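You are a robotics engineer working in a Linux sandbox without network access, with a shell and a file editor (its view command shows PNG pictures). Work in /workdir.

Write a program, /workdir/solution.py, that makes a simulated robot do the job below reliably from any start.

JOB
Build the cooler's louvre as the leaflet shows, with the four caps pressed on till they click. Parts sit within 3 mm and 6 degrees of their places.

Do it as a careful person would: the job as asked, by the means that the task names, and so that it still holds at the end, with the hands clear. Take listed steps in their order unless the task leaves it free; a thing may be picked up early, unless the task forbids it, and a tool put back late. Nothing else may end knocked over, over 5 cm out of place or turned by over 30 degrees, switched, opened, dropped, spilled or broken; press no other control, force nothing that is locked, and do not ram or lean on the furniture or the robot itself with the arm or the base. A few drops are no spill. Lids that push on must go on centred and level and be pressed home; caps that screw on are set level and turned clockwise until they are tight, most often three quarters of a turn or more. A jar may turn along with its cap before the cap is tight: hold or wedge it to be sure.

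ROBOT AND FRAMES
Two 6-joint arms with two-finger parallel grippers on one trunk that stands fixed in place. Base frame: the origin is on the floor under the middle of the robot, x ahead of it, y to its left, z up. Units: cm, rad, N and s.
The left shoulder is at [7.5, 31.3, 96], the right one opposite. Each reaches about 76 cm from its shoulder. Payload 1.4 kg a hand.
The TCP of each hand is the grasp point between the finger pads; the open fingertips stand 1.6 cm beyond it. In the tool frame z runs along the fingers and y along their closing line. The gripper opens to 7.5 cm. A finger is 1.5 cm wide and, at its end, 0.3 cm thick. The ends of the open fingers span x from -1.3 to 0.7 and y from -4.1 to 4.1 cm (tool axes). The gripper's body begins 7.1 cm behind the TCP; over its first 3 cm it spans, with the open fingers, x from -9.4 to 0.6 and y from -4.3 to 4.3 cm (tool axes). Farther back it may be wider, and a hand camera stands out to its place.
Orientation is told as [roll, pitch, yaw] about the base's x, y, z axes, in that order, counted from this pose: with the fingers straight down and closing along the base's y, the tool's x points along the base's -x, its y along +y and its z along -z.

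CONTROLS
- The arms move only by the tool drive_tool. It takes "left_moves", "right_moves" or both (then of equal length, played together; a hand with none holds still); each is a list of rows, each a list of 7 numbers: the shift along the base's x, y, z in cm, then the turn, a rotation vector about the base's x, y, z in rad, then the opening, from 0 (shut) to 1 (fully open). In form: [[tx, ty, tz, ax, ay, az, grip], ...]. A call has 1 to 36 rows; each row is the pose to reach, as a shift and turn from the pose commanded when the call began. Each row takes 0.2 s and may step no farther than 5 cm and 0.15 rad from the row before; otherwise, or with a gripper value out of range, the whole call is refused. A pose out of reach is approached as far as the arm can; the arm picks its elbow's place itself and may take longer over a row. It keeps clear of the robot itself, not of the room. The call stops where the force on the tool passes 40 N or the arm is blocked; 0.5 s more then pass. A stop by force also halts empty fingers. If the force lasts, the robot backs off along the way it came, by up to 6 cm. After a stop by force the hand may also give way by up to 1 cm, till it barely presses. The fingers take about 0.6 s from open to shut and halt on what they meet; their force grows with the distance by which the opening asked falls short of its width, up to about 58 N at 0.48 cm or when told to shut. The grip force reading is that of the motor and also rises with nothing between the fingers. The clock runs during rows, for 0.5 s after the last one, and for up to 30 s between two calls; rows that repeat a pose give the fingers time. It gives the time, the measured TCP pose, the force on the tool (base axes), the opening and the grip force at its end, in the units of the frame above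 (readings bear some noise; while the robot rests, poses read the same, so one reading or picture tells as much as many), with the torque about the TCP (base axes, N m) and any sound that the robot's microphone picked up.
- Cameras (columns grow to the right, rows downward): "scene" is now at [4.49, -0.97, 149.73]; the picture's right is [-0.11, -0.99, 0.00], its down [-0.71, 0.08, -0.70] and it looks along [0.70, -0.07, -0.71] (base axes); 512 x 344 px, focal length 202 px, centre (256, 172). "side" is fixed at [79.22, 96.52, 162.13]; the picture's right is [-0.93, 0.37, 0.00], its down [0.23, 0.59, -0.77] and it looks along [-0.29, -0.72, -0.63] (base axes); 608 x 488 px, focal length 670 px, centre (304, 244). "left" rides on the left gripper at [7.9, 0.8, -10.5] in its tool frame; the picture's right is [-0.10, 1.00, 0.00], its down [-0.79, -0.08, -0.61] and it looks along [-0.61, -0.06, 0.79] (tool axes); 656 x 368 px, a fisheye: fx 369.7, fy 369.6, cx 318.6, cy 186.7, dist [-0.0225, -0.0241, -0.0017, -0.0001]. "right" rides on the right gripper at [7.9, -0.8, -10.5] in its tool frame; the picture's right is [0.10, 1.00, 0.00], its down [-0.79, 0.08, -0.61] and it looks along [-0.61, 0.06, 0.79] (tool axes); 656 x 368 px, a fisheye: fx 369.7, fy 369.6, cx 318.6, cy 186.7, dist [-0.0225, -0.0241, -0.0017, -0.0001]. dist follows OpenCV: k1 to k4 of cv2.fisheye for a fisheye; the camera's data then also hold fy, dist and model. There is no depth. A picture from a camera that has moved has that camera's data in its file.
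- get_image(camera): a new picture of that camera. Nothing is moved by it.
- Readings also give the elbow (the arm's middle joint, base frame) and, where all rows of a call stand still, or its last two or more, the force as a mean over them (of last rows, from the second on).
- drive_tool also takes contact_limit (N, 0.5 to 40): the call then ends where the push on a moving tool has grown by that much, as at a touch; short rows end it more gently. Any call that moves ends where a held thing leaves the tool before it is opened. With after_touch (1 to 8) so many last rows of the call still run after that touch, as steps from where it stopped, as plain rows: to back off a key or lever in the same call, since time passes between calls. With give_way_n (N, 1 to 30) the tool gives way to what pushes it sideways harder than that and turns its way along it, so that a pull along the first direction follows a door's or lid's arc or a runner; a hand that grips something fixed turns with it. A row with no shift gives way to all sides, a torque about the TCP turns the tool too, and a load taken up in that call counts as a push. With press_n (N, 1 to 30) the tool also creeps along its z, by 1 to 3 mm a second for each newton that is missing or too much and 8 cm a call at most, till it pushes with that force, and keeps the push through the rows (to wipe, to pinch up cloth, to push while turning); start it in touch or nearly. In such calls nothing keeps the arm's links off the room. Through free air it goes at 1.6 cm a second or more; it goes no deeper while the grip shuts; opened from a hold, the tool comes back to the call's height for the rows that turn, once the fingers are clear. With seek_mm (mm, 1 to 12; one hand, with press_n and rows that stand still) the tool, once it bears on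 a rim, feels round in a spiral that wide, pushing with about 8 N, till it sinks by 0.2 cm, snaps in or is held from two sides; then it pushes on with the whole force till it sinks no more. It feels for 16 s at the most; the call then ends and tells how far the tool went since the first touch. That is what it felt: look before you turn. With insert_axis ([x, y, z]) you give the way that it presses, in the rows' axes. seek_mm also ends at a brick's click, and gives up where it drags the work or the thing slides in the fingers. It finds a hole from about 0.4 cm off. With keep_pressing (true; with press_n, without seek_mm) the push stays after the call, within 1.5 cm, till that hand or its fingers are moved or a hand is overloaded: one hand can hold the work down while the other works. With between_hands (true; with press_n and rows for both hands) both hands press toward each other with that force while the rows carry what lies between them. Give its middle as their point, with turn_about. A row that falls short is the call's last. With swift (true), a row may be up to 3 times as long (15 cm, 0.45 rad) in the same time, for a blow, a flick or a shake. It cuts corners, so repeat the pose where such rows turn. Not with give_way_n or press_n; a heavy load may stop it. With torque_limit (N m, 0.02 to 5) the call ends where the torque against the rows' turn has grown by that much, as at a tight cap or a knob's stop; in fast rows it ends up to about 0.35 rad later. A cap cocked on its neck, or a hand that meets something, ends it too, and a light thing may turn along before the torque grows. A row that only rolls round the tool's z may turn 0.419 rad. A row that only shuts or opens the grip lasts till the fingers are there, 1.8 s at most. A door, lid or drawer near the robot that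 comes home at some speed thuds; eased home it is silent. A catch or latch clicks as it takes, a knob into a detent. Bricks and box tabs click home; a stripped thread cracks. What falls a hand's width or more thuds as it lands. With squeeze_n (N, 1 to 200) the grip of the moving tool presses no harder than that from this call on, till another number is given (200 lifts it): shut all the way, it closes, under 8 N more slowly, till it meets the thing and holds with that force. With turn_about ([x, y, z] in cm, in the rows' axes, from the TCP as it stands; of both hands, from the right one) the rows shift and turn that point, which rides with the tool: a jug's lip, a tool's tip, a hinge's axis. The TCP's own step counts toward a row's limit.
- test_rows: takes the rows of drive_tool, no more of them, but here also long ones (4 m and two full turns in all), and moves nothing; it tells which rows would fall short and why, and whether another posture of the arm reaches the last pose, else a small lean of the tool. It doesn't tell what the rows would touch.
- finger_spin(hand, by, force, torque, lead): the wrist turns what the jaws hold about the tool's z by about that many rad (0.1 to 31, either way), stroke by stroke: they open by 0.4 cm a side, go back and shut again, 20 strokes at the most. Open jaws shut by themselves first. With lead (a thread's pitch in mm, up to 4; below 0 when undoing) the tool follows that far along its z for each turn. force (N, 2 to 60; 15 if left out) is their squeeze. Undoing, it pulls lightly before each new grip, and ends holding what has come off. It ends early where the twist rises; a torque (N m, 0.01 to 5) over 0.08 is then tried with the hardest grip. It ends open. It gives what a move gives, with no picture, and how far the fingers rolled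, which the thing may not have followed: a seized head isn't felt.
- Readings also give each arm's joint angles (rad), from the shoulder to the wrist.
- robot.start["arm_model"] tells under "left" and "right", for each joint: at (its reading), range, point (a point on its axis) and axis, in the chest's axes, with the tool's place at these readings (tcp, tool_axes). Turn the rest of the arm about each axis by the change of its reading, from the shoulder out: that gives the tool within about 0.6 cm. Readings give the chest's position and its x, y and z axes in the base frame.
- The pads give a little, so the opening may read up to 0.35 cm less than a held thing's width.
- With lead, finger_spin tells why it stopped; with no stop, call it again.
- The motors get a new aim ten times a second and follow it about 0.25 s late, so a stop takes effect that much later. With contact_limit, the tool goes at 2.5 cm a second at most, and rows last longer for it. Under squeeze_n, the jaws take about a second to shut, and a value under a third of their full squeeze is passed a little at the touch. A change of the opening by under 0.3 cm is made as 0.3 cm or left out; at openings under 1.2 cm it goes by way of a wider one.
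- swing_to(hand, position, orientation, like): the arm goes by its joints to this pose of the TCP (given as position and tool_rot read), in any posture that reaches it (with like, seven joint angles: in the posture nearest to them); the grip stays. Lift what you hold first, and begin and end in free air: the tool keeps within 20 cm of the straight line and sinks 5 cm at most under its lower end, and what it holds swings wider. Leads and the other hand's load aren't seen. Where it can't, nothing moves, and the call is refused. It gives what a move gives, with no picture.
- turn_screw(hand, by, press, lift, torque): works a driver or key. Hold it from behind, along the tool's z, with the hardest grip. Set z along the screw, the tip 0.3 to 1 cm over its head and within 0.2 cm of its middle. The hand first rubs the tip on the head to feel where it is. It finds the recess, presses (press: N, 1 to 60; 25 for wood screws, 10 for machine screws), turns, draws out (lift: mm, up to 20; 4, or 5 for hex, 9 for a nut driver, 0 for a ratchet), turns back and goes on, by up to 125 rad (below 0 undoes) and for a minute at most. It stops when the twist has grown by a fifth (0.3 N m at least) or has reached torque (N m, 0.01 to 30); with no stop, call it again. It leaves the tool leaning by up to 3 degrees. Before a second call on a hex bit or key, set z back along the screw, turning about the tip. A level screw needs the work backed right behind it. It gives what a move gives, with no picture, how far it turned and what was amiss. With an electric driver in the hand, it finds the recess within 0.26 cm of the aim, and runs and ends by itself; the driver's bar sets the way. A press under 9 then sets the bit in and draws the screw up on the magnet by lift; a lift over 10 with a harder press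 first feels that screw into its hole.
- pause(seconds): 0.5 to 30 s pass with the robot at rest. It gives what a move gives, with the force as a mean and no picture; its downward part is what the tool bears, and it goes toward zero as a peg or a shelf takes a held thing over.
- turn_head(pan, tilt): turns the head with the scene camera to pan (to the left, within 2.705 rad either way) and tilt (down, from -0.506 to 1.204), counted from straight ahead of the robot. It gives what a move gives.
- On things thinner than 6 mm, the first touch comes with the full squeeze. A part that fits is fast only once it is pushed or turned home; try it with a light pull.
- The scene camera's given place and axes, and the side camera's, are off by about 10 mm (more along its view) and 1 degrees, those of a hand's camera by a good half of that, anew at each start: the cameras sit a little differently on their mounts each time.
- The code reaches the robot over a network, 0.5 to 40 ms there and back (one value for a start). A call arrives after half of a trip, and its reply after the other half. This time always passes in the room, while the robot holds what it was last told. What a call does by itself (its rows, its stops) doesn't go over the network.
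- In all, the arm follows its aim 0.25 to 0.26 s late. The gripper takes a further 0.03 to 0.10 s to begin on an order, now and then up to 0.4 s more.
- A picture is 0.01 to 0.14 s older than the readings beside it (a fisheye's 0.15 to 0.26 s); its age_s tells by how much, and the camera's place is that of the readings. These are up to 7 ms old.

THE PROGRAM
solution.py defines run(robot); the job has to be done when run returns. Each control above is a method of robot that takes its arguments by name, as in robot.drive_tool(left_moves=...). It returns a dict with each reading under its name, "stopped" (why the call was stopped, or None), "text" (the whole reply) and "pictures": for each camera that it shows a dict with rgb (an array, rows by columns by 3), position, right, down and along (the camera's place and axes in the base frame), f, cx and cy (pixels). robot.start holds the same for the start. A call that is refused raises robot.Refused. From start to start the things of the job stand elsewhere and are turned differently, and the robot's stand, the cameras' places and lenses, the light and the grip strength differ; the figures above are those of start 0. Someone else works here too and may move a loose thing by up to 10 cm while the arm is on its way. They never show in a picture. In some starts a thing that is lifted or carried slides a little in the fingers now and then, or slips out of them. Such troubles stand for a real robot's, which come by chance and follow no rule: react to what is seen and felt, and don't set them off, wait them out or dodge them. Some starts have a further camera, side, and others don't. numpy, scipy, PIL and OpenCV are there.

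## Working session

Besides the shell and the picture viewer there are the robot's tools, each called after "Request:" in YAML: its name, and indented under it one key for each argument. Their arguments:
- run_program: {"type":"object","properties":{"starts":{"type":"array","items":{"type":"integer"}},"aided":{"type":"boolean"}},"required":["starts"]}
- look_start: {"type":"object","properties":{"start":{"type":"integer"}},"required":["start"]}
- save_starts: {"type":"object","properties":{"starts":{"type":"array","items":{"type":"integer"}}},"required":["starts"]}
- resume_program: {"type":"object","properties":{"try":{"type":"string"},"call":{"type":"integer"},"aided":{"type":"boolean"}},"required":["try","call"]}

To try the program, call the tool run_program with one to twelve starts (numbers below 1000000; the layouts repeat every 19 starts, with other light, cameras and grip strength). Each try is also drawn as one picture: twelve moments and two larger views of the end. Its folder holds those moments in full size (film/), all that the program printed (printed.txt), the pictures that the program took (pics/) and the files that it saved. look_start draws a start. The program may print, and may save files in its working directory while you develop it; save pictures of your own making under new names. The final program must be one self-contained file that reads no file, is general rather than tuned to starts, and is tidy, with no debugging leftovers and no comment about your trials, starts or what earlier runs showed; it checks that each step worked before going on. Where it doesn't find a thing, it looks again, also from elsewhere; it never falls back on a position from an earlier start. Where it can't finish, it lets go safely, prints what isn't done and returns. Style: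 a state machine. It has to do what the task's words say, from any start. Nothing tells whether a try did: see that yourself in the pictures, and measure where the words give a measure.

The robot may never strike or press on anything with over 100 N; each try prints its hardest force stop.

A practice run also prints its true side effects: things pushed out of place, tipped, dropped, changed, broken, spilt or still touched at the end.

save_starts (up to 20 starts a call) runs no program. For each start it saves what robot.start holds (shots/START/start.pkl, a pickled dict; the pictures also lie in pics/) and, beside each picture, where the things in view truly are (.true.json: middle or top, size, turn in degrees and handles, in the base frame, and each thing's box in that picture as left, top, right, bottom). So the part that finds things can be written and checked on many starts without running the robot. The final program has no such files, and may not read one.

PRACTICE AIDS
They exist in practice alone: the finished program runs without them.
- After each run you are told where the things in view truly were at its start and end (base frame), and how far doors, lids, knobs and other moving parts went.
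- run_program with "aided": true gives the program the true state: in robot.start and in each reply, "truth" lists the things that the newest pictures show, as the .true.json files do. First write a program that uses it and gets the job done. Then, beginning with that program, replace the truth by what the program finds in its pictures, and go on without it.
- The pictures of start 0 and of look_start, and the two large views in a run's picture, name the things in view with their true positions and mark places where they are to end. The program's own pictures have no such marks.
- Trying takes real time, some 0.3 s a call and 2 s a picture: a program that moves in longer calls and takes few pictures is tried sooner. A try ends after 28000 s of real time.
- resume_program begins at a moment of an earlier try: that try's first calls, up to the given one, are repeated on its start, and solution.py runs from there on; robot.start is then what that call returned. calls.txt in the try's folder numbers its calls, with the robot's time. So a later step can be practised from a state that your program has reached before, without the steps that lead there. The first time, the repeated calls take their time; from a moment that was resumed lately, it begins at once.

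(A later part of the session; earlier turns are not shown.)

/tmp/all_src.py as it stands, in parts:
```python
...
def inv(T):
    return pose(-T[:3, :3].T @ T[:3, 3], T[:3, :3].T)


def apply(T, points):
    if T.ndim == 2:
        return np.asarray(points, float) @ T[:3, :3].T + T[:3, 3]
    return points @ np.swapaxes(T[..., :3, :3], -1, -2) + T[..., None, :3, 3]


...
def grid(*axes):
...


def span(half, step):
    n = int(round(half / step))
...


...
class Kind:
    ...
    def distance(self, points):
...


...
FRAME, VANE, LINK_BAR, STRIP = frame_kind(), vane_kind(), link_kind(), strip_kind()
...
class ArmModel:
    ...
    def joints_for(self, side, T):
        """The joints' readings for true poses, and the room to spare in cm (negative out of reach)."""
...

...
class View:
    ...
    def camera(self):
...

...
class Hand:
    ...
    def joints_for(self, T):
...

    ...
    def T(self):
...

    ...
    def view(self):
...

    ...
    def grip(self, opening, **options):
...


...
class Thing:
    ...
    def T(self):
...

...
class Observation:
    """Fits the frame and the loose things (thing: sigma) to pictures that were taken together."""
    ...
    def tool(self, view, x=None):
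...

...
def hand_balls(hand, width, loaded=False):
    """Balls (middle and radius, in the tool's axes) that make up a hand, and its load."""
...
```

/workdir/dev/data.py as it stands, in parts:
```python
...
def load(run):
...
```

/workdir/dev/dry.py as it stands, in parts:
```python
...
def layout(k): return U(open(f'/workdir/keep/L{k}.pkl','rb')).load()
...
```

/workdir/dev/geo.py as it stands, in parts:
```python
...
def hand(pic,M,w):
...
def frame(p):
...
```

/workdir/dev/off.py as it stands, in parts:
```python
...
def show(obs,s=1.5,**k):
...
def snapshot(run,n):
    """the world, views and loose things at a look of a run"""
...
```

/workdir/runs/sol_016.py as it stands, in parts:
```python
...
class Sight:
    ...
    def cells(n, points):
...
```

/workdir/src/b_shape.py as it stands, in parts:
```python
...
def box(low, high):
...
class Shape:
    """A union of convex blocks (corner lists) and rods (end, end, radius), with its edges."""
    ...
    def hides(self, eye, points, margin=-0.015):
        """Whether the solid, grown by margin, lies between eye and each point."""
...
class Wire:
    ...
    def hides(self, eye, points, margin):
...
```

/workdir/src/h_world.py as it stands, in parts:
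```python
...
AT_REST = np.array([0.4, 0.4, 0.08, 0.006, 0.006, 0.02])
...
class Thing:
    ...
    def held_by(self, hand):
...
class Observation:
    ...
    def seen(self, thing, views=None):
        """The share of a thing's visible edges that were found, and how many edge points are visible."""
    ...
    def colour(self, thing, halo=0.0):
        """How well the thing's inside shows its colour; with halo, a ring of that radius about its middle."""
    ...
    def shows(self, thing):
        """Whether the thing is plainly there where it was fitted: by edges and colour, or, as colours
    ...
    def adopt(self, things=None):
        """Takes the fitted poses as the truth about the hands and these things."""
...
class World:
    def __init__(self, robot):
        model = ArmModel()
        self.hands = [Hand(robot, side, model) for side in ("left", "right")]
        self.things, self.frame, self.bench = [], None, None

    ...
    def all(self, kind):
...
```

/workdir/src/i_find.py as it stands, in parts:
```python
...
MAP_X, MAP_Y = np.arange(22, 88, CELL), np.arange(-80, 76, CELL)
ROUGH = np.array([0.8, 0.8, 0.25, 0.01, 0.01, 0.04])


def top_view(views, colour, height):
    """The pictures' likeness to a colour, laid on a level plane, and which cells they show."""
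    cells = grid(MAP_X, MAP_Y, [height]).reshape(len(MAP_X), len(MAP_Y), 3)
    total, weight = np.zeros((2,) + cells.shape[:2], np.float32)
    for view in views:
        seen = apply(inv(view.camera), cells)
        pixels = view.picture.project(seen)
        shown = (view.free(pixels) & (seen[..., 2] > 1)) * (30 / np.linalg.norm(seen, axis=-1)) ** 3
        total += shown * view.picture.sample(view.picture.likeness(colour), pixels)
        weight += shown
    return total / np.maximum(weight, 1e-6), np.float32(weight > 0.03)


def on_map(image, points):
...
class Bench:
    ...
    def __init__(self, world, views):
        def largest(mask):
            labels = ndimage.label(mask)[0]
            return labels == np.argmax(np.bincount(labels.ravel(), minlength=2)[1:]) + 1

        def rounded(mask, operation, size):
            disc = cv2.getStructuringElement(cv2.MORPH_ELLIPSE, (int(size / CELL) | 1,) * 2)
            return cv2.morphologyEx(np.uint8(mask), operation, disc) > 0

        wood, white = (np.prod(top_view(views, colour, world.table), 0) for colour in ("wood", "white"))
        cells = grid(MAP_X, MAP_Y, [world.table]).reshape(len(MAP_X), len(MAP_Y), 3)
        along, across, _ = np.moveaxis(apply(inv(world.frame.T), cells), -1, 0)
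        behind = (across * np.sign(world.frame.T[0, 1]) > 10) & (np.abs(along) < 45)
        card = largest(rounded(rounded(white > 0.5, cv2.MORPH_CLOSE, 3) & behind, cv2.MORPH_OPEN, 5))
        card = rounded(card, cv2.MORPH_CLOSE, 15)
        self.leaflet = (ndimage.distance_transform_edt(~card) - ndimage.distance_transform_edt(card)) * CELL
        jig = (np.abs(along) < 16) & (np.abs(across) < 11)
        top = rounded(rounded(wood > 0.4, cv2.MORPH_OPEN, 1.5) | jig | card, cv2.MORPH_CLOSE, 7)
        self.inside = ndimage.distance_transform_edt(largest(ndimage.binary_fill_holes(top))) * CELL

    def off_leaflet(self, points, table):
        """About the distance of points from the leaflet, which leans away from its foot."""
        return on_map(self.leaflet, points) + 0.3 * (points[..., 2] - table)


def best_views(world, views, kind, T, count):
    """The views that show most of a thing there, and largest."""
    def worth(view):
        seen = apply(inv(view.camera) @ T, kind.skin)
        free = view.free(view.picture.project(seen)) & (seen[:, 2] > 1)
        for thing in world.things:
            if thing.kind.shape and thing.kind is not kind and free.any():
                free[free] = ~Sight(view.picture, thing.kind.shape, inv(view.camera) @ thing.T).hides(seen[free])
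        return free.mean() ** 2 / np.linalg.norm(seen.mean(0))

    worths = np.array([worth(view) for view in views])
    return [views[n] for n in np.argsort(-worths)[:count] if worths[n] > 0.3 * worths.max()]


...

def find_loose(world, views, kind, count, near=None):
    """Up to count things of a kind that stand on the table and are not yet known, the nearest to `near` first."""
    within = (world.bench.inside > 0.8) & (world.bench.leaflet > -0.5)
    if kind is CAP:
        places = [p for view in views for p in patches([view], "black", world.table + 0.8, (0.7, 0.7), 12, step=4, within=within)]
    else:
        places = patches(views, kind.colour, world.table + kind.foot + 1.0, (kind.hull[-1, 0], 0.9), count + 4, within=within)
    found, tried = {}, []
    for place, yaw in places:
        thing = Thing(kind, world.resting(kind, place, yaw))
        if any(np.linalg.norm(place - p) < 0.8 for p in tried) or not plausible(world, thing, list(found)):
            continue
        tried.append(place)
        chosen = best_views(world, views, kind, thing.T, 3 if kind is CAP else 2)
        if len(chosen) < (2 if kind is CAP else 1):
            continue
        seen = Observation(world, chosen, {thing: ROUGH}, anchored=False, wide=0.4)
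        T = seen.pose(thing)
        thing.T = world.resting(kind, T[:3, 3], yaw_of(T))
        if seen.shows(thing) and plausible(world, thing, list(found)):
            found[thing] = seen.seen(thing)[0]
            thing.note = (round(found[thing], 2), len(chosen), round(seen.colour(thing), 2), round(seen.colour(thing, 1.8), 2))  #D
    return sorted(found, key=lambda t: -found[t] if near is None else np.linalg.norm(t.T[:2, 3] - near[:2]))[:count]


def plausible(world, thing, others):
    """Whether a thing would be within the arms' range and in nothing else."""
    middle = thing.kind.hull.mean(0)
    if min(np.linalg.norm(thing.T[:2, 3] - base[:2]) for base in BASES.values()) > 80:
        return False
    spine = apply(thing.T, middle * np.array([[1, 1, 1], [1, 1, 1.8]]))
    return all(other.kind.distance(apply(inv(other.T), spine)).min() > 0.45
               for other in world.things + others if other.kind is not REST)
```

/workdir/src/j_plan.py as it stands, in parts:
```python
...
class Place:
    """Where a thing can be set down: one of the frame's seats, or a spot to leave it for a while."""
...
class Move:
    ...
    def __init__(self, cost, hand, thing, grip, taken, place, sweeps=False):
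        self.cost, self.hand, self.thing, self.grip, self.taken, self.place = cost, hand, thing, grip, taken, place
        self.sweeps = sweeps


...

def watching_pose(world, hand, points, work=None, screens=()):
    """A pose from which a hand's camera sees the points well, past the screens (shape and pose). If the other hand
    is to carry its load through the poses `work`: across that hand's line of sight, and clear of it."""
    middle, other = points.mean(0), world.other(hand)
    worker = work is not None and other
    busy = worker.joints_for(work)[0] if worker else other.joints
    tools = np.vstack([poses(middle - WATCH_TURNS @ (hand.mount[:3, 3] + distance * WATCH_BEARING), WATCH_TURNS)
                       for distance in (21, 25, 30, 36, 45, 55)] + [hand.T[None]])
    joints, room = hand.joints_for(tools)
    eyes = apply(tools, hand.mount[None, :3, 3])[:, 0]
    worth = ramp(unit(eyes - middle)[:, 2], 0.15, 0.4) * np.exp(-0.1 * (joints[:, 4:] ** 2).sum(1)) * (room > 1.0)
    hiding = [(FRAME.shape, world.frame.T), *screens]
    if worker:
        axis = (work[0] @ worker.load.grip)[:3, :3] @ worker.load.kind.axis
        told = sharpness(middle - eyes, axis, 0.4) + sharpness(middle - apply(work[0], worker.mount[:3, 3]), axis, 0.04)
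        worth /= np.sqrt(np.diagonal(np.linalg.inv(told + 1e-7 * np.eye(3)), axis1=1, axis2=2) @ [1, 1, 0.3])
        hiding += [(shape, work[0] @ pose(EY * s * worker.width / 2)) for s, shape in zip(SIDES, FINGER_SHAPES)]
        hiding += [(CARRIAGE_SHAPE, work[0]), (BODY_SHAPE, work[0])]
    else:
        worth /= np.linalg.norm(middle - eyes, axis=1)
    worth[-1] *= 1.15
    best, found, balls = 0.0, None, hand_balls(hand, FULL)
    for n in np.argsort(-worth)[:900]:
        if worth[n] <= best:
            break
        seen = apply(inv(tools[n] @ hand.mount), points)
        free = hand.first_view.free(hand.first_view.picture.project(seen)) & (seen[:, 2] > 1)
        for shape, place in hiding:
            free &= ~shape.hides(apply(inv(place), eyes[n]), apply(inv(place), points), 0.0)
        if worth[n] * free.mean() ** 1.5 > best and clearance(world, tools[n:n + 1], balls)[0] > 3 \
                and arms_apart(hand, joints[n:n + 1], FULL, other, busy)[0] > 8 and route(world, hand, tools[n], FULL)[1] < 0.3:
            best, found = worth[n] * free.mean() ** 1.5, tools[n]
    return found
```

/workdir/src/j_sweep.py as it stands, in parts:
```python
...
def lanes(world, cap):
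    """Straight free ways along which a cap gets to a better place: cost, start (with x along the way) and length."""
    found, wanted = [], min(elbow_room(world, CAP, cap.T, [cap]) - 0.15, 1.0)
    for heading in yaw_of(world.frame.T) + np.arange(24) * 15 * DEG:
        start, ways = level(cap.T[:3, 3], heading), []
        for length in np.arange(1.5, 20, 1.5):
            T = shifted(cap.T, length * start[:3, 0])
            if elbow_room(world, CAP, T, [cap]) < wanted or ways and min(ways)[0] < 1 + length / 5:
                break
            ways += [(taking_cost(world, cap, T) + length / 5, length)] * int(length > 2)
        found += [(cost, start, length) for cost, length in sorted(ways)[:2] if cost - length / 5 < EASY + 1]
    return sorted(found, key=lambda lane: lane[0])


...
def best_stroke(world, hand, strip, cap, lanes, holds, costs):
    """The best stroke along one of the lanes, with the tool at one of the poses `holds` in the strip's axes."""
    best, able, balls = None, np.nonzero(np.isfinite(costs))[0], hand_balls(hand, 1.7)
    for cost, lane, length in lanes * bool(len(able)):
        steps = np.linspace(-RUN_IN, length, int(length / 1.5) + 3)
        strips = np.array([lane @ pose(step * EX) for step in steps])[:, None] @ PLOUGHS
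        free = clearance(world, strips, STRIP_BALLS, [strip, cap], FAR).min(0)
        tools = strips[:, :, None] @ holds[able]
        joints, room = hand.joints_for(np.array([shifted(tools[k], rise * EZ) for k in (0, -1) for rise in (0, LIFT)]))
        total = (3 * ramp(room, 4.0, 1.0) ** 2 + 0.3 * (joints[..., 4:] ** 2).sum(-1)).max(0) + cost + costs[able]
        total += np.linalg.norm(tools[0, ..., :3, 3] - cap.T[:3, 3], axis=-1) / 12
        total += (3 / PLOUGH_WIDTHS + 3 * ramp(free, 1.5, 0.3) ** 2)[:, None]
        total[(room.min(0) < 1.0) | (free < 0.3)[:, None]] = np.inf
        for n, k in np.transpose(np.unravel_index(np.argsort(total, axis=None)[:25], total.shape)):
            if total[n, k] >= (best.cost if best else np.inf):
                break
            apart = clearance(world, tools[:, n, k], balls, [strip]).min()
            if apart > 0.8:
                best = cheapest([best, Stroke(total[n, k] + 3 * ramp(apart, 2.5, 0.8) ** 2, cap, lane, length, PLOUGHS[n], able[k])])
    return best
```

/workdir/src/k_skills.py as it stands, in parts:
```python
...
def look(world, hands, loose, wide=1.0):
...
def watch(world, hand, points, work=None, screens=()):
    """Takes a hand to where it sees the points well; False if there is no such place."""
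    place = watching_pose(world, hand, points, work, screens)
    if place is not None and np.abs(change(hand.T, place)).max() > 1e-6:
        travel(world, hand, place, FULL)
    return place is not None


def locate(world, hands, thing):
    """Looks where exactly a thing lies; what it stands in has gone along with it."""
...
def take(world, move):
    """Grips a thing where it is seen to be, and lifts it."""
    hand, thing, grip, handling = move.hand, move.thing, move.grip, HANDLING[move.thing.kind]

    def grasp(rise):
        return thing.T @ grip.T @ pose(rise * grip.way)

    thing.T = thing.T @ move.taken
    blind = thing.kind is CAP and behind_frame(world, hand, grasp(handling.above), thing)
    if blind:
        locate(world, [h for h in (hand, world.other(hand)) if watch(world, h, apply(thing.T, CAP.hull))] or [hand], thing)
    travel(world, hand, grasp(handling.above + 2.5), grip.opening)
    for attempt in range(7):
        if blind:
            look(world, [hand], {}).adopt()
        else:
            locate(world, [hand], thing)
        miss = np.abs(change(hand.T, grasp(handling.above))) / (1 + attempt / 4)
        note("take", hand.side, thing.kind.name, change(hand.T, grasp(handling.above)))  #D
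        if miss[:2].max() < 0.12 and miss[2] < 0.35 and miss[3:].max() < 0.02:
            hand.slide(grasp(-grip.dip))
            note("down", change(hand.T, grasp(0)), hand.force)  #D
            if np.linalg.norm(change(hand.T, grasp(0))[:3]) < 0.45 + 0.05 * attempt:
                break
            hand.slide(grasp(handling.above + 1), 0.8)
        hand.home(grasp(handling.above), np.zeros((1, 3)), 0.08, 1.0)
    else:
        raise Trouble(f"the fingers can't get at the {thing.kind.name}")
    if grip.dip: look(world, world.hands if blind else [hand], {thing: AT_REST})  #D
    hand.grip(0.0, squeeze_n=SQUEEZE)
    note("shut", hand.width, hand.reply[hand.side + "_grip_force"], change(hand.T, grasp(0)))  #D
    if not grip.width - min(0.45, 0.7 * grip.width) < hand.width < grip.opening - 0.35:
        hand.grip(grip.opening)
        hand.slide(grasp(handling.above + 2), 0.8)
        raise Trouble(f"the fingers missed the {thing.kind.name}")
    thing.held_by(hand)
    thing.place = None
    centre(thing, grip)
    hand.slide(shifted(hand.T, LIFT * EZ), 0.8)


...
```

```bash
cd /workdir && grep "sweep cap\|STROKE\|TROUBLE\|STOP\|short" runs/021_start82/notes.txt | cut -c1-130; grep "look" runs/021_start82/notes.txt | tail -7 | cut -c1-120; echo == 86; grep "STROKE\|TROUBLE\|MOVE\|take\|home 8" runs/021_start86/notes.txt | grep -v STATE| cut -c1-110; echo == 89;  grep -v "STATE\|  look\|THINGS\|^[a-z]" runs/021_start89/notes.txt | cut -c1-130 | head -40
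```

```text
[26] STROKE inf [ 79.38 -32.69] 5.59 -162.65 7.50 45.00
[30] sweep cap [0.25 0.08 0.  ] True tip [-0.41  0.07  3.44] True [-0.7 -0.1 -0.8]
[36] sweep cap [ 0.31 -0.05  0.  ] True tip [-1.49 -0.15  1.2 ] True [-0.6 -0.2  0.3]
[40] sweep cap [ 0.33 -0.08  0.  ] True tip [-1.43 -0.16  0.21] True [-0.8  0.  -0.2]
[49] sweep cap [2.7  0.08 0.  ] True tip [ 2.75  0.07 -0.05] True [ 0.6  0.9 -0.9]
[55] sweep cap [ 5.11 -0.01  0.  ] True tip [ 5.15 -0.05  0.08] True [ 1.1  1.4 -1.1]
[61] sweep cap [7.4  0.04 0.  ] True tip [ 7.43 -0.06  0.1 ] True [-0.1 -0.3 -0.7]
[65] sweep cap [7.43 0.03 0.  ] True tip [7.22 0.02 3.49] True [ 0.8 -0.2 -0.9]
[65] STROKE inf [ 77.69 -21.63] 5.27 167.35 4.50 60.00
[69] sweep cap [0. 0. 0.] False tip [-0.67  0.41  3.49] True [ 0.7  0.1 -0.2]
[75] sweep cap [0. 0. 0.] False tip [-2.28 -0.41  1.46] False [-0.8  0.4 -0.1]
[80] sweep cap [0. 0. 0.] False tip [-1.55  0.01  0.16] True [ 0.4 -0.3  0. ]
[89] sweep cap [ 2.5 -0.   0. ] False tip [2.87 0.35 0.45] True [ 0.5 -0.4  0.2]
[94] sweep cap [ 4.5 -0.   0. ] False tip [ 3.87 -0.25 -0.17] True [ 0.9  0.4 -1.3]
[98] sweep cap [ 4.5 -0.   0. ] False tip [3.54 0.16 4.43] True [-0.1  0.1 -0.7]
[100] sweep cap [ 4.5 -0.   0. ] False tip [3.63 0.04 4.48] True [-0.1  0.1 -0.7]
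[100] TROUBLE the cap is not where it was swept to
[69]   look r:F0.00/0 L0.00/0 t0.96/84 t0.00/0 l:F0.87/610 L0.00/0 t0.36/269 t0.33/89 c0.57 c0.00 x [ 0.36 -0.24 -0.34  
[75]   look r:F0.00/0 L0.00/0 t0.96/171 t0.00/0 l:F0.89/613 L0.00/0 t0.15/319 t0.46/89 c0.62 c0.00 x [ 0.12  0.21  0.28 
[80]   look r:F0.00/0 L0.00/0 t0.95/173 t0.00/0 l:F0.89/612 L0.00/0 t0.36/327 t0.37/89 c0.58 c0.00 x [-0.19  0.28  0.33 
[89]   look r:F0.00/0 L0.00/0 t0.93/175 t0.00/0 l:F0.87/613 L0.00/0 t0.32/363 t0.28/75 c0.71 c0.00 x [-0.07  0.05 -0.05 
[94]   look r:F0.00/0 L0.00/0 t0.96/171 t0.00/0 l:F0.86/613 L0.00/0 t0.43/499 t0.43/92 c0.77 c0.13 x [ 0.07 -0.02  0.03 
[98]   look r:F0.00/0 L0.00/0 t0.97/172 t0.00/0 l:F0.87/614 L0.00/0 t0.75/326 t0.46/94 c0.84 c0.11 x [-0.03  0.09 -0.16 
[100]   look r:F0.00/0 L0.00/0 t0.97/171 t0.00/0 l:F0.86/613 L0.00/0 t0.74/325 t0.18/30 c0.83 c0.00 x [ 0.02  0.1  -0.04
== 86
[18] MOVE keeper strip right 10.18 lean -35 tilt -16.27 [ 60.29 -40.3 ] [ 60.29 -40.3 ] False
[20] take right keeper strip [ 1.1  -0.03 -3.15 -0.01  0.   -0.  ]
[24] take right keeper strip [ 0.13 -0.09 -0.11  0.   -0.01 -0.  ]
[27] STROKE inf [72.16 -4.61] 6.82 -108.06 6.00 75.00
[96] MOVE cap right 3.01 lean 0 tilt 51.00 [ 69.89 -10.33] [41. 12.] False
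[103] take right cap [-0.06  0.21 -2.92  0.    0.01  0.  ]
[106] take right cap [ 0.01  0.16 -0.13  0.    0.03 -0.  ]
[110] take right cap [0.23 0.85 0.3  0.   0.   0.01]
[118] home 8 [0.22 0.11 0.03]
[119] take right cap [0.32 0.52 0.13 0.   0.   0.  ]
[127] home 8 [0.45 0.18 0.15]
[128] take right cap [ 0.5   0.29 -0.06 -0.   -0.01  0.  ]
[136] home 8 [0.37 0.15 0.32]
[137] take right cap [ 0.36  0.11 -0.38 -0.    0.    0.  ]
[145] home 8 [0.45 0.23 0.07]
[146] take right cap [ 0.43  0.26  0.07  0.   -0.    0.  ]
[154] home 8 [0.41 0.12 0.15]
[154] TROUBLE the fingers can't get at the cap
[154] MOVE keeper strip right 9.96 lean -35 tilt -24.18 [ 60.22 -40.29] [ 60.22 -40.29] False
[156] take right keeper strip [ 0.82 -0.17 -3.15  0.    0.01 -0.01]
[159] take right keeper strip [ 0.05  0.03 -0.27 -0.   -0.01 -0.  ]
[162] STROKE 5.24 [ 69.96 -10.47] 6.08 -93.06 3.00 75.00
[207] MOVE cap right 2.85 lean 0 tilt 54.00 [ 69.75 -13.45] [41. 12.] False
[214] take right cap [-0.31 -0.36 -3.17 -0.01  0.01 -0.01]
[218] take right cap [-0.11  0.06 -0.19  0.    0.02  0.  ]
[238] MOVE vane right 1.79 lean 0 tilt 45.00 [54.79 14.85] [ 55.64 -17.27] True
== 89
[18] found [8, 2, 1, 4]
[18] MOVE keeper strip right 7.98 lean 0 tilt -30.00 [ 52.18 -26.46] [ 52.18 -26.46] False
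[20] take right keeper strip [-0.05  0.07 -2.57 -0.    0.01  0.01]
[21] home 1 [0.06 0.02 0.18]
[22] take right keeper strip [ 0.05  0.02  0.05  0.01 -0.   -0.01]
[23] down [-0.15  0.03 -0.06  0.01 -0.   -0.01] [ 0.4 -0.9 -0.6]
[24] shut 1.33 28.20 [-0.05  0.21  0.14  0.01 -0.01 -0.01]
[25] STROKE inf [70.97  4.22] 6.28 107.88 4.50 75.00
[26] STOP right stopped in row 4 (right hand): the held thing left the tool; the commanded pose is now the measured one time_s: 77
[28] TROUBLE the keeper strip slipped out of the fingers
[47] found [8, 2, 1, 4]
[47] MOVE keeper strip right 7.55 lean 0 tilt -20.00 [ 51.46 -26.5 ] [ 51.46 -26.5 ] False
[49] take right keeper strip [ 0.13  0.03 -2.63  0.   -0.    0.  ]
[50] home 1 [0.01 0.02 0.1 ]
[51] take right keeper strip [-0.05 -0.02 -0.16 -0.    0.01  0.  ]
[52] down [ 0.02 -0.03 -0.07  0.   -0.   -0.  ] [-3.2 -1.3  0.8]
[53] shut 1.33 27.60 [-0.01  0.16  0.02  0.01 -0.   -0.  ]
[54] STROKE inf [70.97  4.22] 6.63 137.88 3.00 45.00
[59] sweep cap [0.33 0.   0.  ] True tip [-1.67  0.62  3.36] True [-3.  -2.3 -0.2]
[64] sweep cap [0.31 0.02 0.  ] True tip [-1.47 -0.05  1.5 ] True [-0.1 -0.2 -0.6]
[69] sweep cap [0.3  0.03 0.  ] True tip [-1.26  0.09 -0.26] True [ 0.1 -1.  -0.1]
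[77] sweep cap [ 2.96 -0.13  0.  ] True tip [ 2.74  0.01 -0.13] True [ 0.9  0.7 -0.4]
[81] sweep cap [ 3.   -0.13  0.  ] True tip [2.99 0.42 2.48] True [ 2.5  2.1 -1.5]
[87] home 1 [0.14 0.04 0.05]
[89] line keeper strip [-0.34 -0.24  0.3  -0.   -0.05  0.  ] [ 0.9 -0.2 -0.8]
[90] home 1 [0.19 0.04 0.12]
[92] line keeper strip [-0.21  0.12 -0.11 -0.    0.01  0.  ] [ 1.1  0.1 -0.5]
[93] lower 1.44 [-0.21  0.1   1.31  0.01  0.01 -0.  ] [-3.8 -0.7 -0.2]
[94] lower 0.49 [0.04 0.09 0.28 0.01 0.01 0.  ] [-0.3  0.4  0.4]
[95] lower 0.00 [-0.    0.04 -0.01  0.    0.    0.  ] [-0.4  0.8  0.5]
[97] IN [ 0.04 -0.03  0.02 -0.    0.   -0.  ] [-0.4  0.8  0.5]
[101] LEFT keeper strip [ 0.03 -0.01 -0.03 -0.    0.   -0.  ]
[101] MOVE cap left 2.78 lean 0 tilt 51.00 [68.84  6.33] [ 41. -18.] False
[107] take left cap [ 0.22  0.29 -2.71  0.    0.    0.  ]
[110] home 3 [0.05 0.02 0.02]
[111] take left cap [ 0.07  0.01 -0.22  0.    0.03  0.  ]
[112] home 1 [0.   0.04 0.05]
[113] take left cap [ 0.02 -0.03  0.03 -0.01 -0.   -0.  ]
[114] down [ 0.04  0.06  0.19 -0.   -0.   -0.  ] [-0.7 -0.3 -0.1]
[115] shut 1.50 27.70 [-0.04  0.04  0.27  0.    0.    0.  ]
```

```bash
cd /workdir && python3 -c "
import cv2,numpy as np
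ims=[cv2.resize(cv2.imread(f'runs/021_start{s}/look{n:04d}.jpg')[-736:],None,fx=.6,fy=.6,interpolation=cv2.INTER_AREA) for s,n in ((82,55),(82,80),(82,98),(86,128))]
cv2.imwrite('/tmp/m.png',np.vstack([np.hstack(ims[:2]),np.hstack(ims[2:])]))"; cd dev; cat > t31.py <<'E'
from dry import *
B=layout(10).bench
for n in (106,110,119,128,137,146,218):
    W,V,l=snapshot('021_start86',n); W.bench=B; s=Observation(W,V,l); T=s.tool(V[0]); b=hand_balls(V[0].hand,3.2)
    d=FRAME.distance(apply(inv(W.frame.T)@T,b[:,:3]))-b[:,3]; k=np.argsort(d)[:2]
    # rail's top edges in tool coords
    E=apply(inv(T)@W.frame.T,grid(span(13,.25),[6.8,8.2],[3.9])*[1,np.sign(W.frame.T[0,1]),1]); E=E[np.abs(E[:,1])<.15]
    print(n,d[k],b[k].round(1).tolist(),E[:,[0,2]].round(1).tolist(),V[0].hand.joints_for(T)[1].round(1))
E
python3 t31.py
```

```text
106 [1.885 1.931] [[0.7, 3.2, -3.5, 0.0], [0.7, 3.7, -4.7, 0.0]] [[3.5, -5.3], [2.6, -4.2]] 1.8
110 [1.627 1.628] [[0.7, 3.7, -4.7, 0.0], [0.7, 3.2, -3.5, 0.0]] [[2.3, -4.2], [3.2, -5.3], [2.3, -4.2]] 1.6
119 [1.617 1.685] [[0.7, 3.2, -3.5, 0.0], [0.7, 1.6, -3.5, 0.0]] [[3.2, -5.1], [2.4, -4.0], [3.2, -5.1]] 1.4
128 [1.629 1.687] [[0.7, 3.2, -3.5, 0.0], [0.7, 1.6, -3.5, 0.0]] [[2.4, -3.7], [3.3, -4.8]] 1.3
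137 [1.947 1.997] [[0.7, 3.2, -3.5, 0.0], [0.7, 1.6, -3.5, 0.0]] [[3.6, -4.7], [2.7, -3.6]] 1.1
146 [1.566 1.631] [[0.7, 3.2, -3.5, 0.0], [0.7, 1.6, -3.5, 0.0]] [[3.2, -5.0], [2.3, -3.9], [3.2, -5.0]] 1.0
218 [1.793 1.835] [[0.7, 3.7, -4.7, 0.0], [0.7, 1.6, -4.7, 0.0]] [[3.3, -5.5], [2.5, -4.3], [3.3, -5.5]] 3.0
```

View /tmp/m.png

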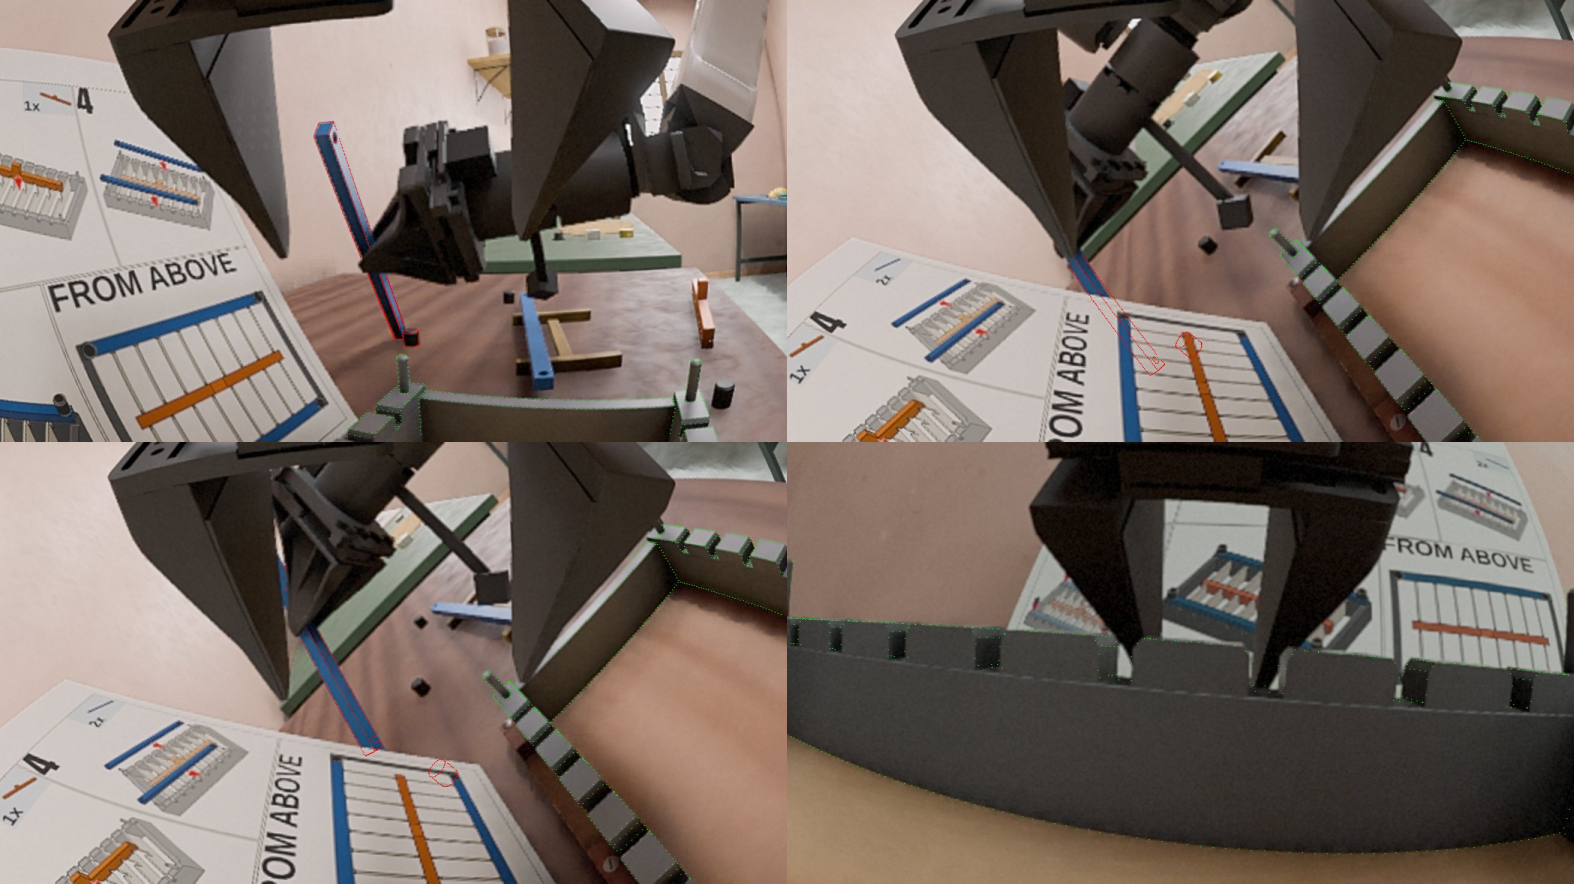

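```bash
cd /workdir/dev && cat t25.py | head -20; python3 t25.py 021_start86 right 101 124 | cut -c1-170; grep "^\[1[0-2][0-9]\]   look" ../runs/021_start86/notes.txt | cut -c1-120
```

```text
"""joint lags"""
from core import *
run=sys.argv[1]; side=sys.argv[2]; a,b=int(sys.argv[3]),int(sys.argv[4])
L=pickle.load(open(f'/workdir/runs/{run}/log.pkl','rb')); aim=toolpose(L[0][2],side)
for n,(name,kw,r) in enumerate(L):
    if name=='drive_tool' and side+'_moves' in kw:
        aim=changed(aim,np.array(kw[side+'_moves'][-1][:6])); rd=toolpose(r,side)
        if a<=n<=b: print(n,inverse(side,aim)[0],'lag',inverse(side,aim)[0]-inverse(side,rd)[0],change(rd,aim)[:3],r[side+'_wrist_force'],r[side+'_torque'])
        if r['stopped'] or 'out of reach' in r['text']: aim=rd
102 [ 0.334  1.31   0.391  0.548 -0.215 -0.324] lag [ 0.004  0.017 -0.022  0.015 -0.011  0.003] [-0.075  0.057 -0.466] [-0.5, -0.2, 0.1] [0.0, -0.01, 0.03]
104 [ 0.335  1.365  0.389  0.5   -0.208 -0.325] lag [ 0.005  0.013 -0.011  0.005 -0.005  0.006] [-0.134  0.182 -0.494] [1.4, 0.5, 0.2] [0.0, 0.0, 0.0]
105 [ 0.336  1.362  0.397  0.495 -0.207 -0.323] lag [ 0.004  0.016 -0.016  0.005 -0.005  0.005] [-0.048  0.171 -0.448] [-1.4, -0.5, 0.1] [0.0, 0.01, -0.04]
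107 [ 0.336  1.445  0.21   0.635 -0.202 -0.337] lag [ 0.004  0.009 -0.012  0.01  -0.006  0.004] [-0.155  0.122 -0.284] [0.2, 0.5, 0.3] [0.03, 0.06, 0.02]
108 [ 0.336  1.438  0.221  0.632 -0.202 -0.337] lag [ 0.004  0.003 -0.003  0.005 -0.005  0.003] [-0.137  0.112 -0.162] [0.5, 0.4, -0.3] [0.04, 0.0, -0.02]
109 [ 0.336  1.432  0.23   0.628 -0.202 -0.338] lag [ 0.003  0.015 -0.022  0.011 -0.003  0.003] [-0.043  0.112 -0.267] [0.9, 0.9, 0.3] [0.01, 0.02, -0.01]
111 [ 0.346  1.474  0.13   0.69  -0.201 -0.34 ] lag [ 0.003  0.014 -0.017  0.007 -0.004  0.005] [-0.089  0.114 -0.373] [-0.2, 0.0, 0.5] [0.01, 0.01, 0.01]
112 [ 0.346  1.475  0.13   0.689 -0.2   -0.34 ] lag [ 0.003  0.024 -0.04   0.021 -0.005  0.001] [-0.071  0.126 -0.327] [-0.4, -0.4, 0.0] [0.03, 0.02, 0.02]
113 [ 0.346  1.475  0.13   0.689 -0.201 -0.341] lag [ 0.005  0.013 -0.009  0.006 -0.003  0.002] [-0.227  0.215 -0.562] [2.1, 0.0, -0.5] [0.03, 0.03, -0.04]
114 [ 0.347  1.477  0.13   0.69  -0.2   -0.341] lag [ 0.003  0.034 -0.072  0.041 -0.006  0.004] [ 0.033  0.143 -0.009] [0.7, -0.2, 0.6] [0.04, -0.02, -0.02]
115 [ 0.346  1.47   0.13   0.693 -0.202 -0.339] lag [ 0.005  0.007 -0.014  0.008 -0.009  0.007] [-0.063  0.175 -0.013] [0.8, 0.2, 0.0] [0.01, -0.03, -0.02]
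116 [ 0.347  1.47   0.13   0.691 -0.203 -0.338] lag [ 0.004  0.009 -0.019  0.008 -0.007  0.005] [0.008 0.129 0.027] [-0.3, 0.0, 0.1] [0.02, -0.01, 0.02]
117 [ 0.347  1.47   0.13   0.69  -0.203 -0.338] lag [ 0.003 -0.011  0.021 -0.017 -0.005  0.005] [0.032 0.135 0.125] [-0.9, 0.3, -0.9] [0.01, 0.04, 0.02]
118 [ 0.347  1.47   0.13   0.687 -0.202 -0.338] lag [ 0.004  0.028 -0.059  0.034 -0.005  0.   ] [-0.     0.177  0.011] [1.3, -0.4, -0.3] [0.01, 0.0, 0.02]
120 [ 0.352  1.468  0.13   0.689 -0.202 -0.34 ] lag [-0.001 -0.     0.008 -0.003 -0.002  0.004] [-0.066 -0.149 -0.283] [-1.4, -0.9, -0.4] [0.02, -0.04, 0.02]
121 [ 0.35   1.47   0.13   0.689 -0.201 -0.339] lag [ 0.002  0.027 -0.047  0.026 -0.006  0.004] [-0.034  0.046 -0.266] [0.1, -0.2, -1.2] [-0.01, -0.01, 0.02]
122 [ 0.35   1.471  0.13   0.69  -0.202 -0.339] lag [ 0.003  0.016 -0.027  0.011 -0.006  0.003] [ 0.006  0.129 -0.139] [0.3, -0.2, 0.2] [0.03, -0.02, 0.02]
123 [ 0.351  1.471  0.13   0.688 -0.202 -0.34 ] lag [ 0.004  0.041 -0.073  0.04  -0.004  0.005] [-0.064  0.205 -0.411] [-0.6, -1.0, -1.1] [0.0, 0.03, -0.02]
124 [ 0.352  1.472  0.13   0.689 -0.202 -0.339] lag [ 0.003  0.029 -0.043  0.021 -0.004  0.005] [-0.08   0.087 -0.525] [-1.0, -0.2, -0.2] [0.01, -0.01, -0.01]
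[100]   look r:F0.77/486 L0.00/0 t0.84/91 l:F0.90/700 L0.00/0 t0.92/95 c1.00 x [-0.26  0.15 -0.25 -0.1   0.06 -0.19  0.0
[103]   look r:F0.70/364 L0.00/0 x [-0.21 -0.23 -0.24]
[106]   look r:F0.72/292 L0.00/0 x [-0.11 -0.1  -0.06]
[110]   look r:F0.71/303 L0.00/0 x [ 0.32 -0.86  0.07]
[119]   look r:F0.74/310 L0.00/0 x [ 0.19 -0.4   0.02]
[128]   look r:F0.72/432 L0.00/0 x [ 0.11 -0.11  0.02]
```

```bash
cd /workdir/dev && python3 - <<'E'
import pickle
for run,ns in (('021_start89',(25,26)),('019_start83',(72,73))):
    L=pickle.load(open(f'/workdir/runs/{run}/log.pkl','rb'))
    for n in ns:
        r=L[n][2]; print(n,r['time_s'],len(L[n][1]['right_moves']),r['right_position'],r['right_tool_rot'],r['right_width'],r['right_grip_force'],r['text'].split('\n')[-1][:80])
E
grep -c "left the tool" ../runs/*/notes.txt | grep -v ":0"; grep -c " shut " ../runs/*/notes.txt | awk -F: '{s+=$2; if($2>0)n++} END {print s,n}'
```

```text
25 70.8 6 [51.74, -26.46, 79.63] [-0.003, 0.483, 1.552] 1.33 28.3 chest axes: [[1.0, 0.0, 0.0], [0.0, 1.0, 0.0], [0.0, 0.0, 1.0]]
26 77.3 34 [50.69, -26.55, 88.3] [-0.026, 0.48, 1.543] 0.0 44.0 stopped in row 4 (right hand): the held thing left the tool; the commanded pose 
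72 180.7 5 [41.45, 7.71, 77.79] [-0.129, -1.044, 1.03] 1.46 26.5 chest axes: [[1.0, 0.0, 0.0], [0.0, 1.0, 0.0], [0.0, 0.0, 1.0]]
73 181.7 3 [41.66, 8.02, 77.68] [-0.133, -1.058, 1.03] 0.0 9.3 stopped in row 3 (right hand): the held thing left the tool; the commanded pose 
../runs/019_start83/notes.txt:1
../runs/021_start89/notes.txt:1
189 33
```

```bash
cd /workdir/dev && python3 - <<'E'
from sub import *
# leaflet
cut('src/i_find.py','    def off_leaflet','def best_views','''    def off_leaflet(self, points, table):
        """About the distance of points from the leaflet, which leans away from its foot."""
        return on_map(self.leaflet, points - 0.3 * (points[..., 2:] - table) * self.away)


''')
sub('src/i_find.py','''def top_view(views, colour, height):
    """The pictures' likeness to a colour, laid on a level plane, and which cells they show."""''','''def top_view(views, colour, height, frame=None):
    """The pictures' likeness to a colour, laid on a level plane, and which cells they show (past the frame, if given)."""''')
sub('src/i_find.py','''** 3
        total +=''','''** 3
        if frame:
            back = inv(frame.T)
            shown *= ~FRAME_BLOCK.hides(apply(back, view.camera[:3, 3]), apply(back, cells.reshape(-1, 3)), 0.0).reshape(shown.shape)
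        total +=''')
sub('src/i_find.py','''ROUGH = np''','''FRAME_BLOCK = Shape([box((-13.7, -8.5, 0), (13.7, 8.5, 4.2))], pitch=9)
ROUGH = np''')
sub('src/i_find.py','''        wood, white = (np.prod(top_view(views, colour, world.table), 0) for colour in ("wood", "white"))
''','''        self.away = world.frame.T[:3, 1] * np.sign(world.frame.T[0, 1])
        wood = np.prod(top_view(views, "wood", world.table), 0)
        white = np.prod(top_view(views, "white", world.table, world.frame), 0)
''')
sub('src/i_find.py','jig = (np.abs(along) < 16) & (np.abs(across) < 11)','jig = (np.abs(along) < 16) & (np.abs(across - 2 * np.sign(world.frame.T[0, 1])) < 13)')
sub('src/j_plan.py','''        for shape, place in hiding:
''','''        free &= (world.bench.off_leaflet(np.linspace(eyes[n], points, 20, endpoint=False), world.table) > 0).all(0)
        for shape, place in hiding:
''')
sub('src/j_plan.py','points, work=None, screens=()):','points, work=None):')
sub('src/j_plan.py','''sees the points well, past the screens (shape and pose). If the other hand
    is to carry its load through''','''sees the points well. If the other hand is to carry its load
    through''')
sub('src/j_plan.py',', *screens]',']')
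sub('src/k_skills.py',', screens=()):','):')
sub('src/k_skills.py','work, screens)','work)')
sub('src/j_sweep.py','length / 5','length / 10',0)
sub('src/j_sweep.py','min(ways)[0] < 1 + length','min(ways)[0] < 1.3 + length')
sub('src/k_skills.py','''        if blind:
            look(world, [hand], {}).adopt()
        else:
            locate(world, [hand], thing)
''','''        if not blind:
            locate(world, [hand], thing)
        elif not attempt:
            look(world, [hand], {}, 0.4).adopt()
''')
sub('src/k_skills.py','''    if grip.dip: look(world, world.hands if blind else [hand], {thing: AT_REST})  #D
''','')
sub('src/k_skills.py','''    thing.held_by(hand)
    thing.place = None
''','''    move.origin = Place(thing.kind, thing.T)
    thing.held_by(hand)
    thing.place = None
''')
sub('src/j_plan.py','        self.sweeps = sweeps\n','        self.sweeps, self.origin = sweeps, None\n')
# finding
sub('src/i_find.py','''def find_loose(world, views, kind, count, near=None):
    """Up to count things of a kind that stand on the table and are not yet known, the nearest to `near` first."""''','''def find_loose(world, views, kind, count):
    """Up to count things of a kind that stand on the table and are not yet known, the plainest first."""''')
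cut('src/i_find.py','        if seen.shows(thing) and plausible','def plausible','''        quality, points = seen.seen(thing)
        refuted = sum(t.kind is kind and np.linalg.norm((t.T - T)[:3, 3]) < 1.5 for t in world.lost)
        if seen.shows(thing) and points > 100 and refuted < 3 and plausible(world, thing, list(found)):
            found[thing] = quality + 0.3 * seen.colour(thing) - 0.2 * refuted
            thing.note = (round(quality, 2), points, round(seen.colour(thing), 2), round(seen.colour(thing, 1.8), 2))  #D
    return sorted(found, key=found.get, reverse=True)[:count]


''')
sub('src/h_world.py','self.things, self.frame, self.bench = [], None, None','self.things, self.lost, self.frame, self.bench = [], [], None, None')
E
sed -n 60,102p ../src/b_shape.py; sed -n 1,60p ../src/c_view.py
```

```text
        return filled % 2 == 0

    def depth(self, points):
        """About the distance of points from the solid, negative inside."""
        return np.maximum.reduceat(points @ self.planes[:, :3].T + self.planes[:, 3], self.firsts, 1).min(1)

    def edges(self, eye):
        """Points and directions along all creases and the rods' outlines as seen from eye."""
        points, tangents = [self.points], [self.tangents]
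        for a, b, r in self.rods:
            side = r * unit(np.cross(b - a, eye - a))
            for s in (side, -side):
                line, way = self._line(a + s, b + s)
                points.append(line)
                tangents.append(way)
        return np.vstack(points), np.vstack(tangents)

    def hides(self, eye, points, margin=-0.015):
        """Whether the solid, grown by margin, lies between eye and each point."""
        normals = self.planes[:, :3]
        room = (margin - self.planes[:, 3] - normals @ eye).astype(np.float32)
        rate = (points - eye).astype(np.float32) @ normals.T
        rate[np.abs(rate) < 1e-7] = 1e-7
        t = room / rate
        enter = np.maximum.reduceat(np.where(rate < 0, t, 0), self.firsts, 1)
        leave = np.minimum.reduceat(np.where(rate > 0, t, 1), self.firsts, 1)
        return (np.maximum(enter, 0) < np.minimum(leave, 1)).any(1)


class Wire:
    """Straight edges alone: (end, end, number of points)."""

    def __init__(self, lines):
        self.points = np.vstack([np.linspace(a, b, n) for a, b, n in lines])
        self.tangents = np.vstack([np.tile(unit(np.subtract(b, a)), (n, 1)) for a, b, n in lines])

    def edges(self, eye):
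        return self.points, self.tangents

    def hides(self, eye, points, margin):
        return np.zeros(len(points), bool)


# ---------------------------------------------------------------- pictures

GAMMA = 1.6                             # a blurred edge is steepest at its true place in brightness to this power


def ramp(value, zero, one):
    return np.clip((value - zero) / (one - zero), 0, 1)


class Picture:
    """One fisheye picture of a hand camera; points are in the camera's axes."""

    def __init__(self, data):
        self.rgb = np.asarray(data["rgb"])
        self.focal = np.float32([data["f"], data["fy"]])
        self.centre = np.float32([data["cx"], data["cy"]])
        self.dist = [float(k) for k in data["dist"]]
        self.size = np.array(self.rgb.shape[1::-1])
        self.tone = np.log(cv2.GaussianBlur(np.float32(self.rgb), (0, 0), 0.7) + 25)
        self.light = cv2.GaussianBlur(np.float32(self.rgb) ** GAMMA, (0, 0), 0.7)
        self._responses, self._likeness = {}, {}

    def _bend(self, angle):
        k, t = self.dist, angle * angle
        return 1 + t * (k[0] + t * (k[1] + t * (k[2] + t * k[3])))

    def project(self, points):
        radius = np.sqrt(points[..., 0] ** 2 + points[..., 1] ** 2 + 1e-12)
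        angle = np.arctan2(radius, points[..., 2])
        scale = angle * self._bend(np.minimum(angle, 1.3)) / radius
        return points[..., :2] * scale[..., None] * self.focal + self.centre

    def rays(self, pixels):
        flat = (np.asarray(pixels, float) - self.centre) / self.focal
        bent = np.maximum(np.linalg.norm(flat, axis=-1), 1e-9)
        angle = bent
        for _ in range(6):
            angle = bent / self._bend(angle)
        return np.concatenate([flat * (np.sin(angle) / bent)[..., None], np.cos(angle)[..., None]], -1)

    def inside(self, pixels, border=3):
        within = (pixels > border) & (pixels < np.float32(self.size - 1 - border))
        return within[..., 0] & within[..., 1]

    @staticmethod
    def sample(image, pixels):
        shape = pixels.shape[:-1]
        flat = pixels.reshape(len(pixels), -1, 2).astype(np.float32)
        values = cv2.remap(image, flat[..., 0], flat[..., 1], cv2.INTER_LINEAR, borderMode=cv2.BORDER_REPLICATE)
        return values.reshape(shape + image.shape[2:])

    def response(self, blur=0):
        """For eight directions, how much each pixel looks like an edge across that direction."""
        if blur not in self._responses:
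            if blur:
                layers = [cv2.GaussianBlur(cv2.dilate(np.float32(m), np.ones((3, 3))), (0, 0), blur) for m in self.response()]
            else:
                gx, gy = (cv2.Sobel(self.tone, cv2.CV_32F, *order, scale=0.125) for order in ((1, 0), (0, 1)))
                xx, xy, yy = ((a * b).mean(2) for a, b in ((gx, gx), (gx, gy), (gy, gy)))
                floor = 0.012 ** 2 + 3 * np.median(xx + yy)
```

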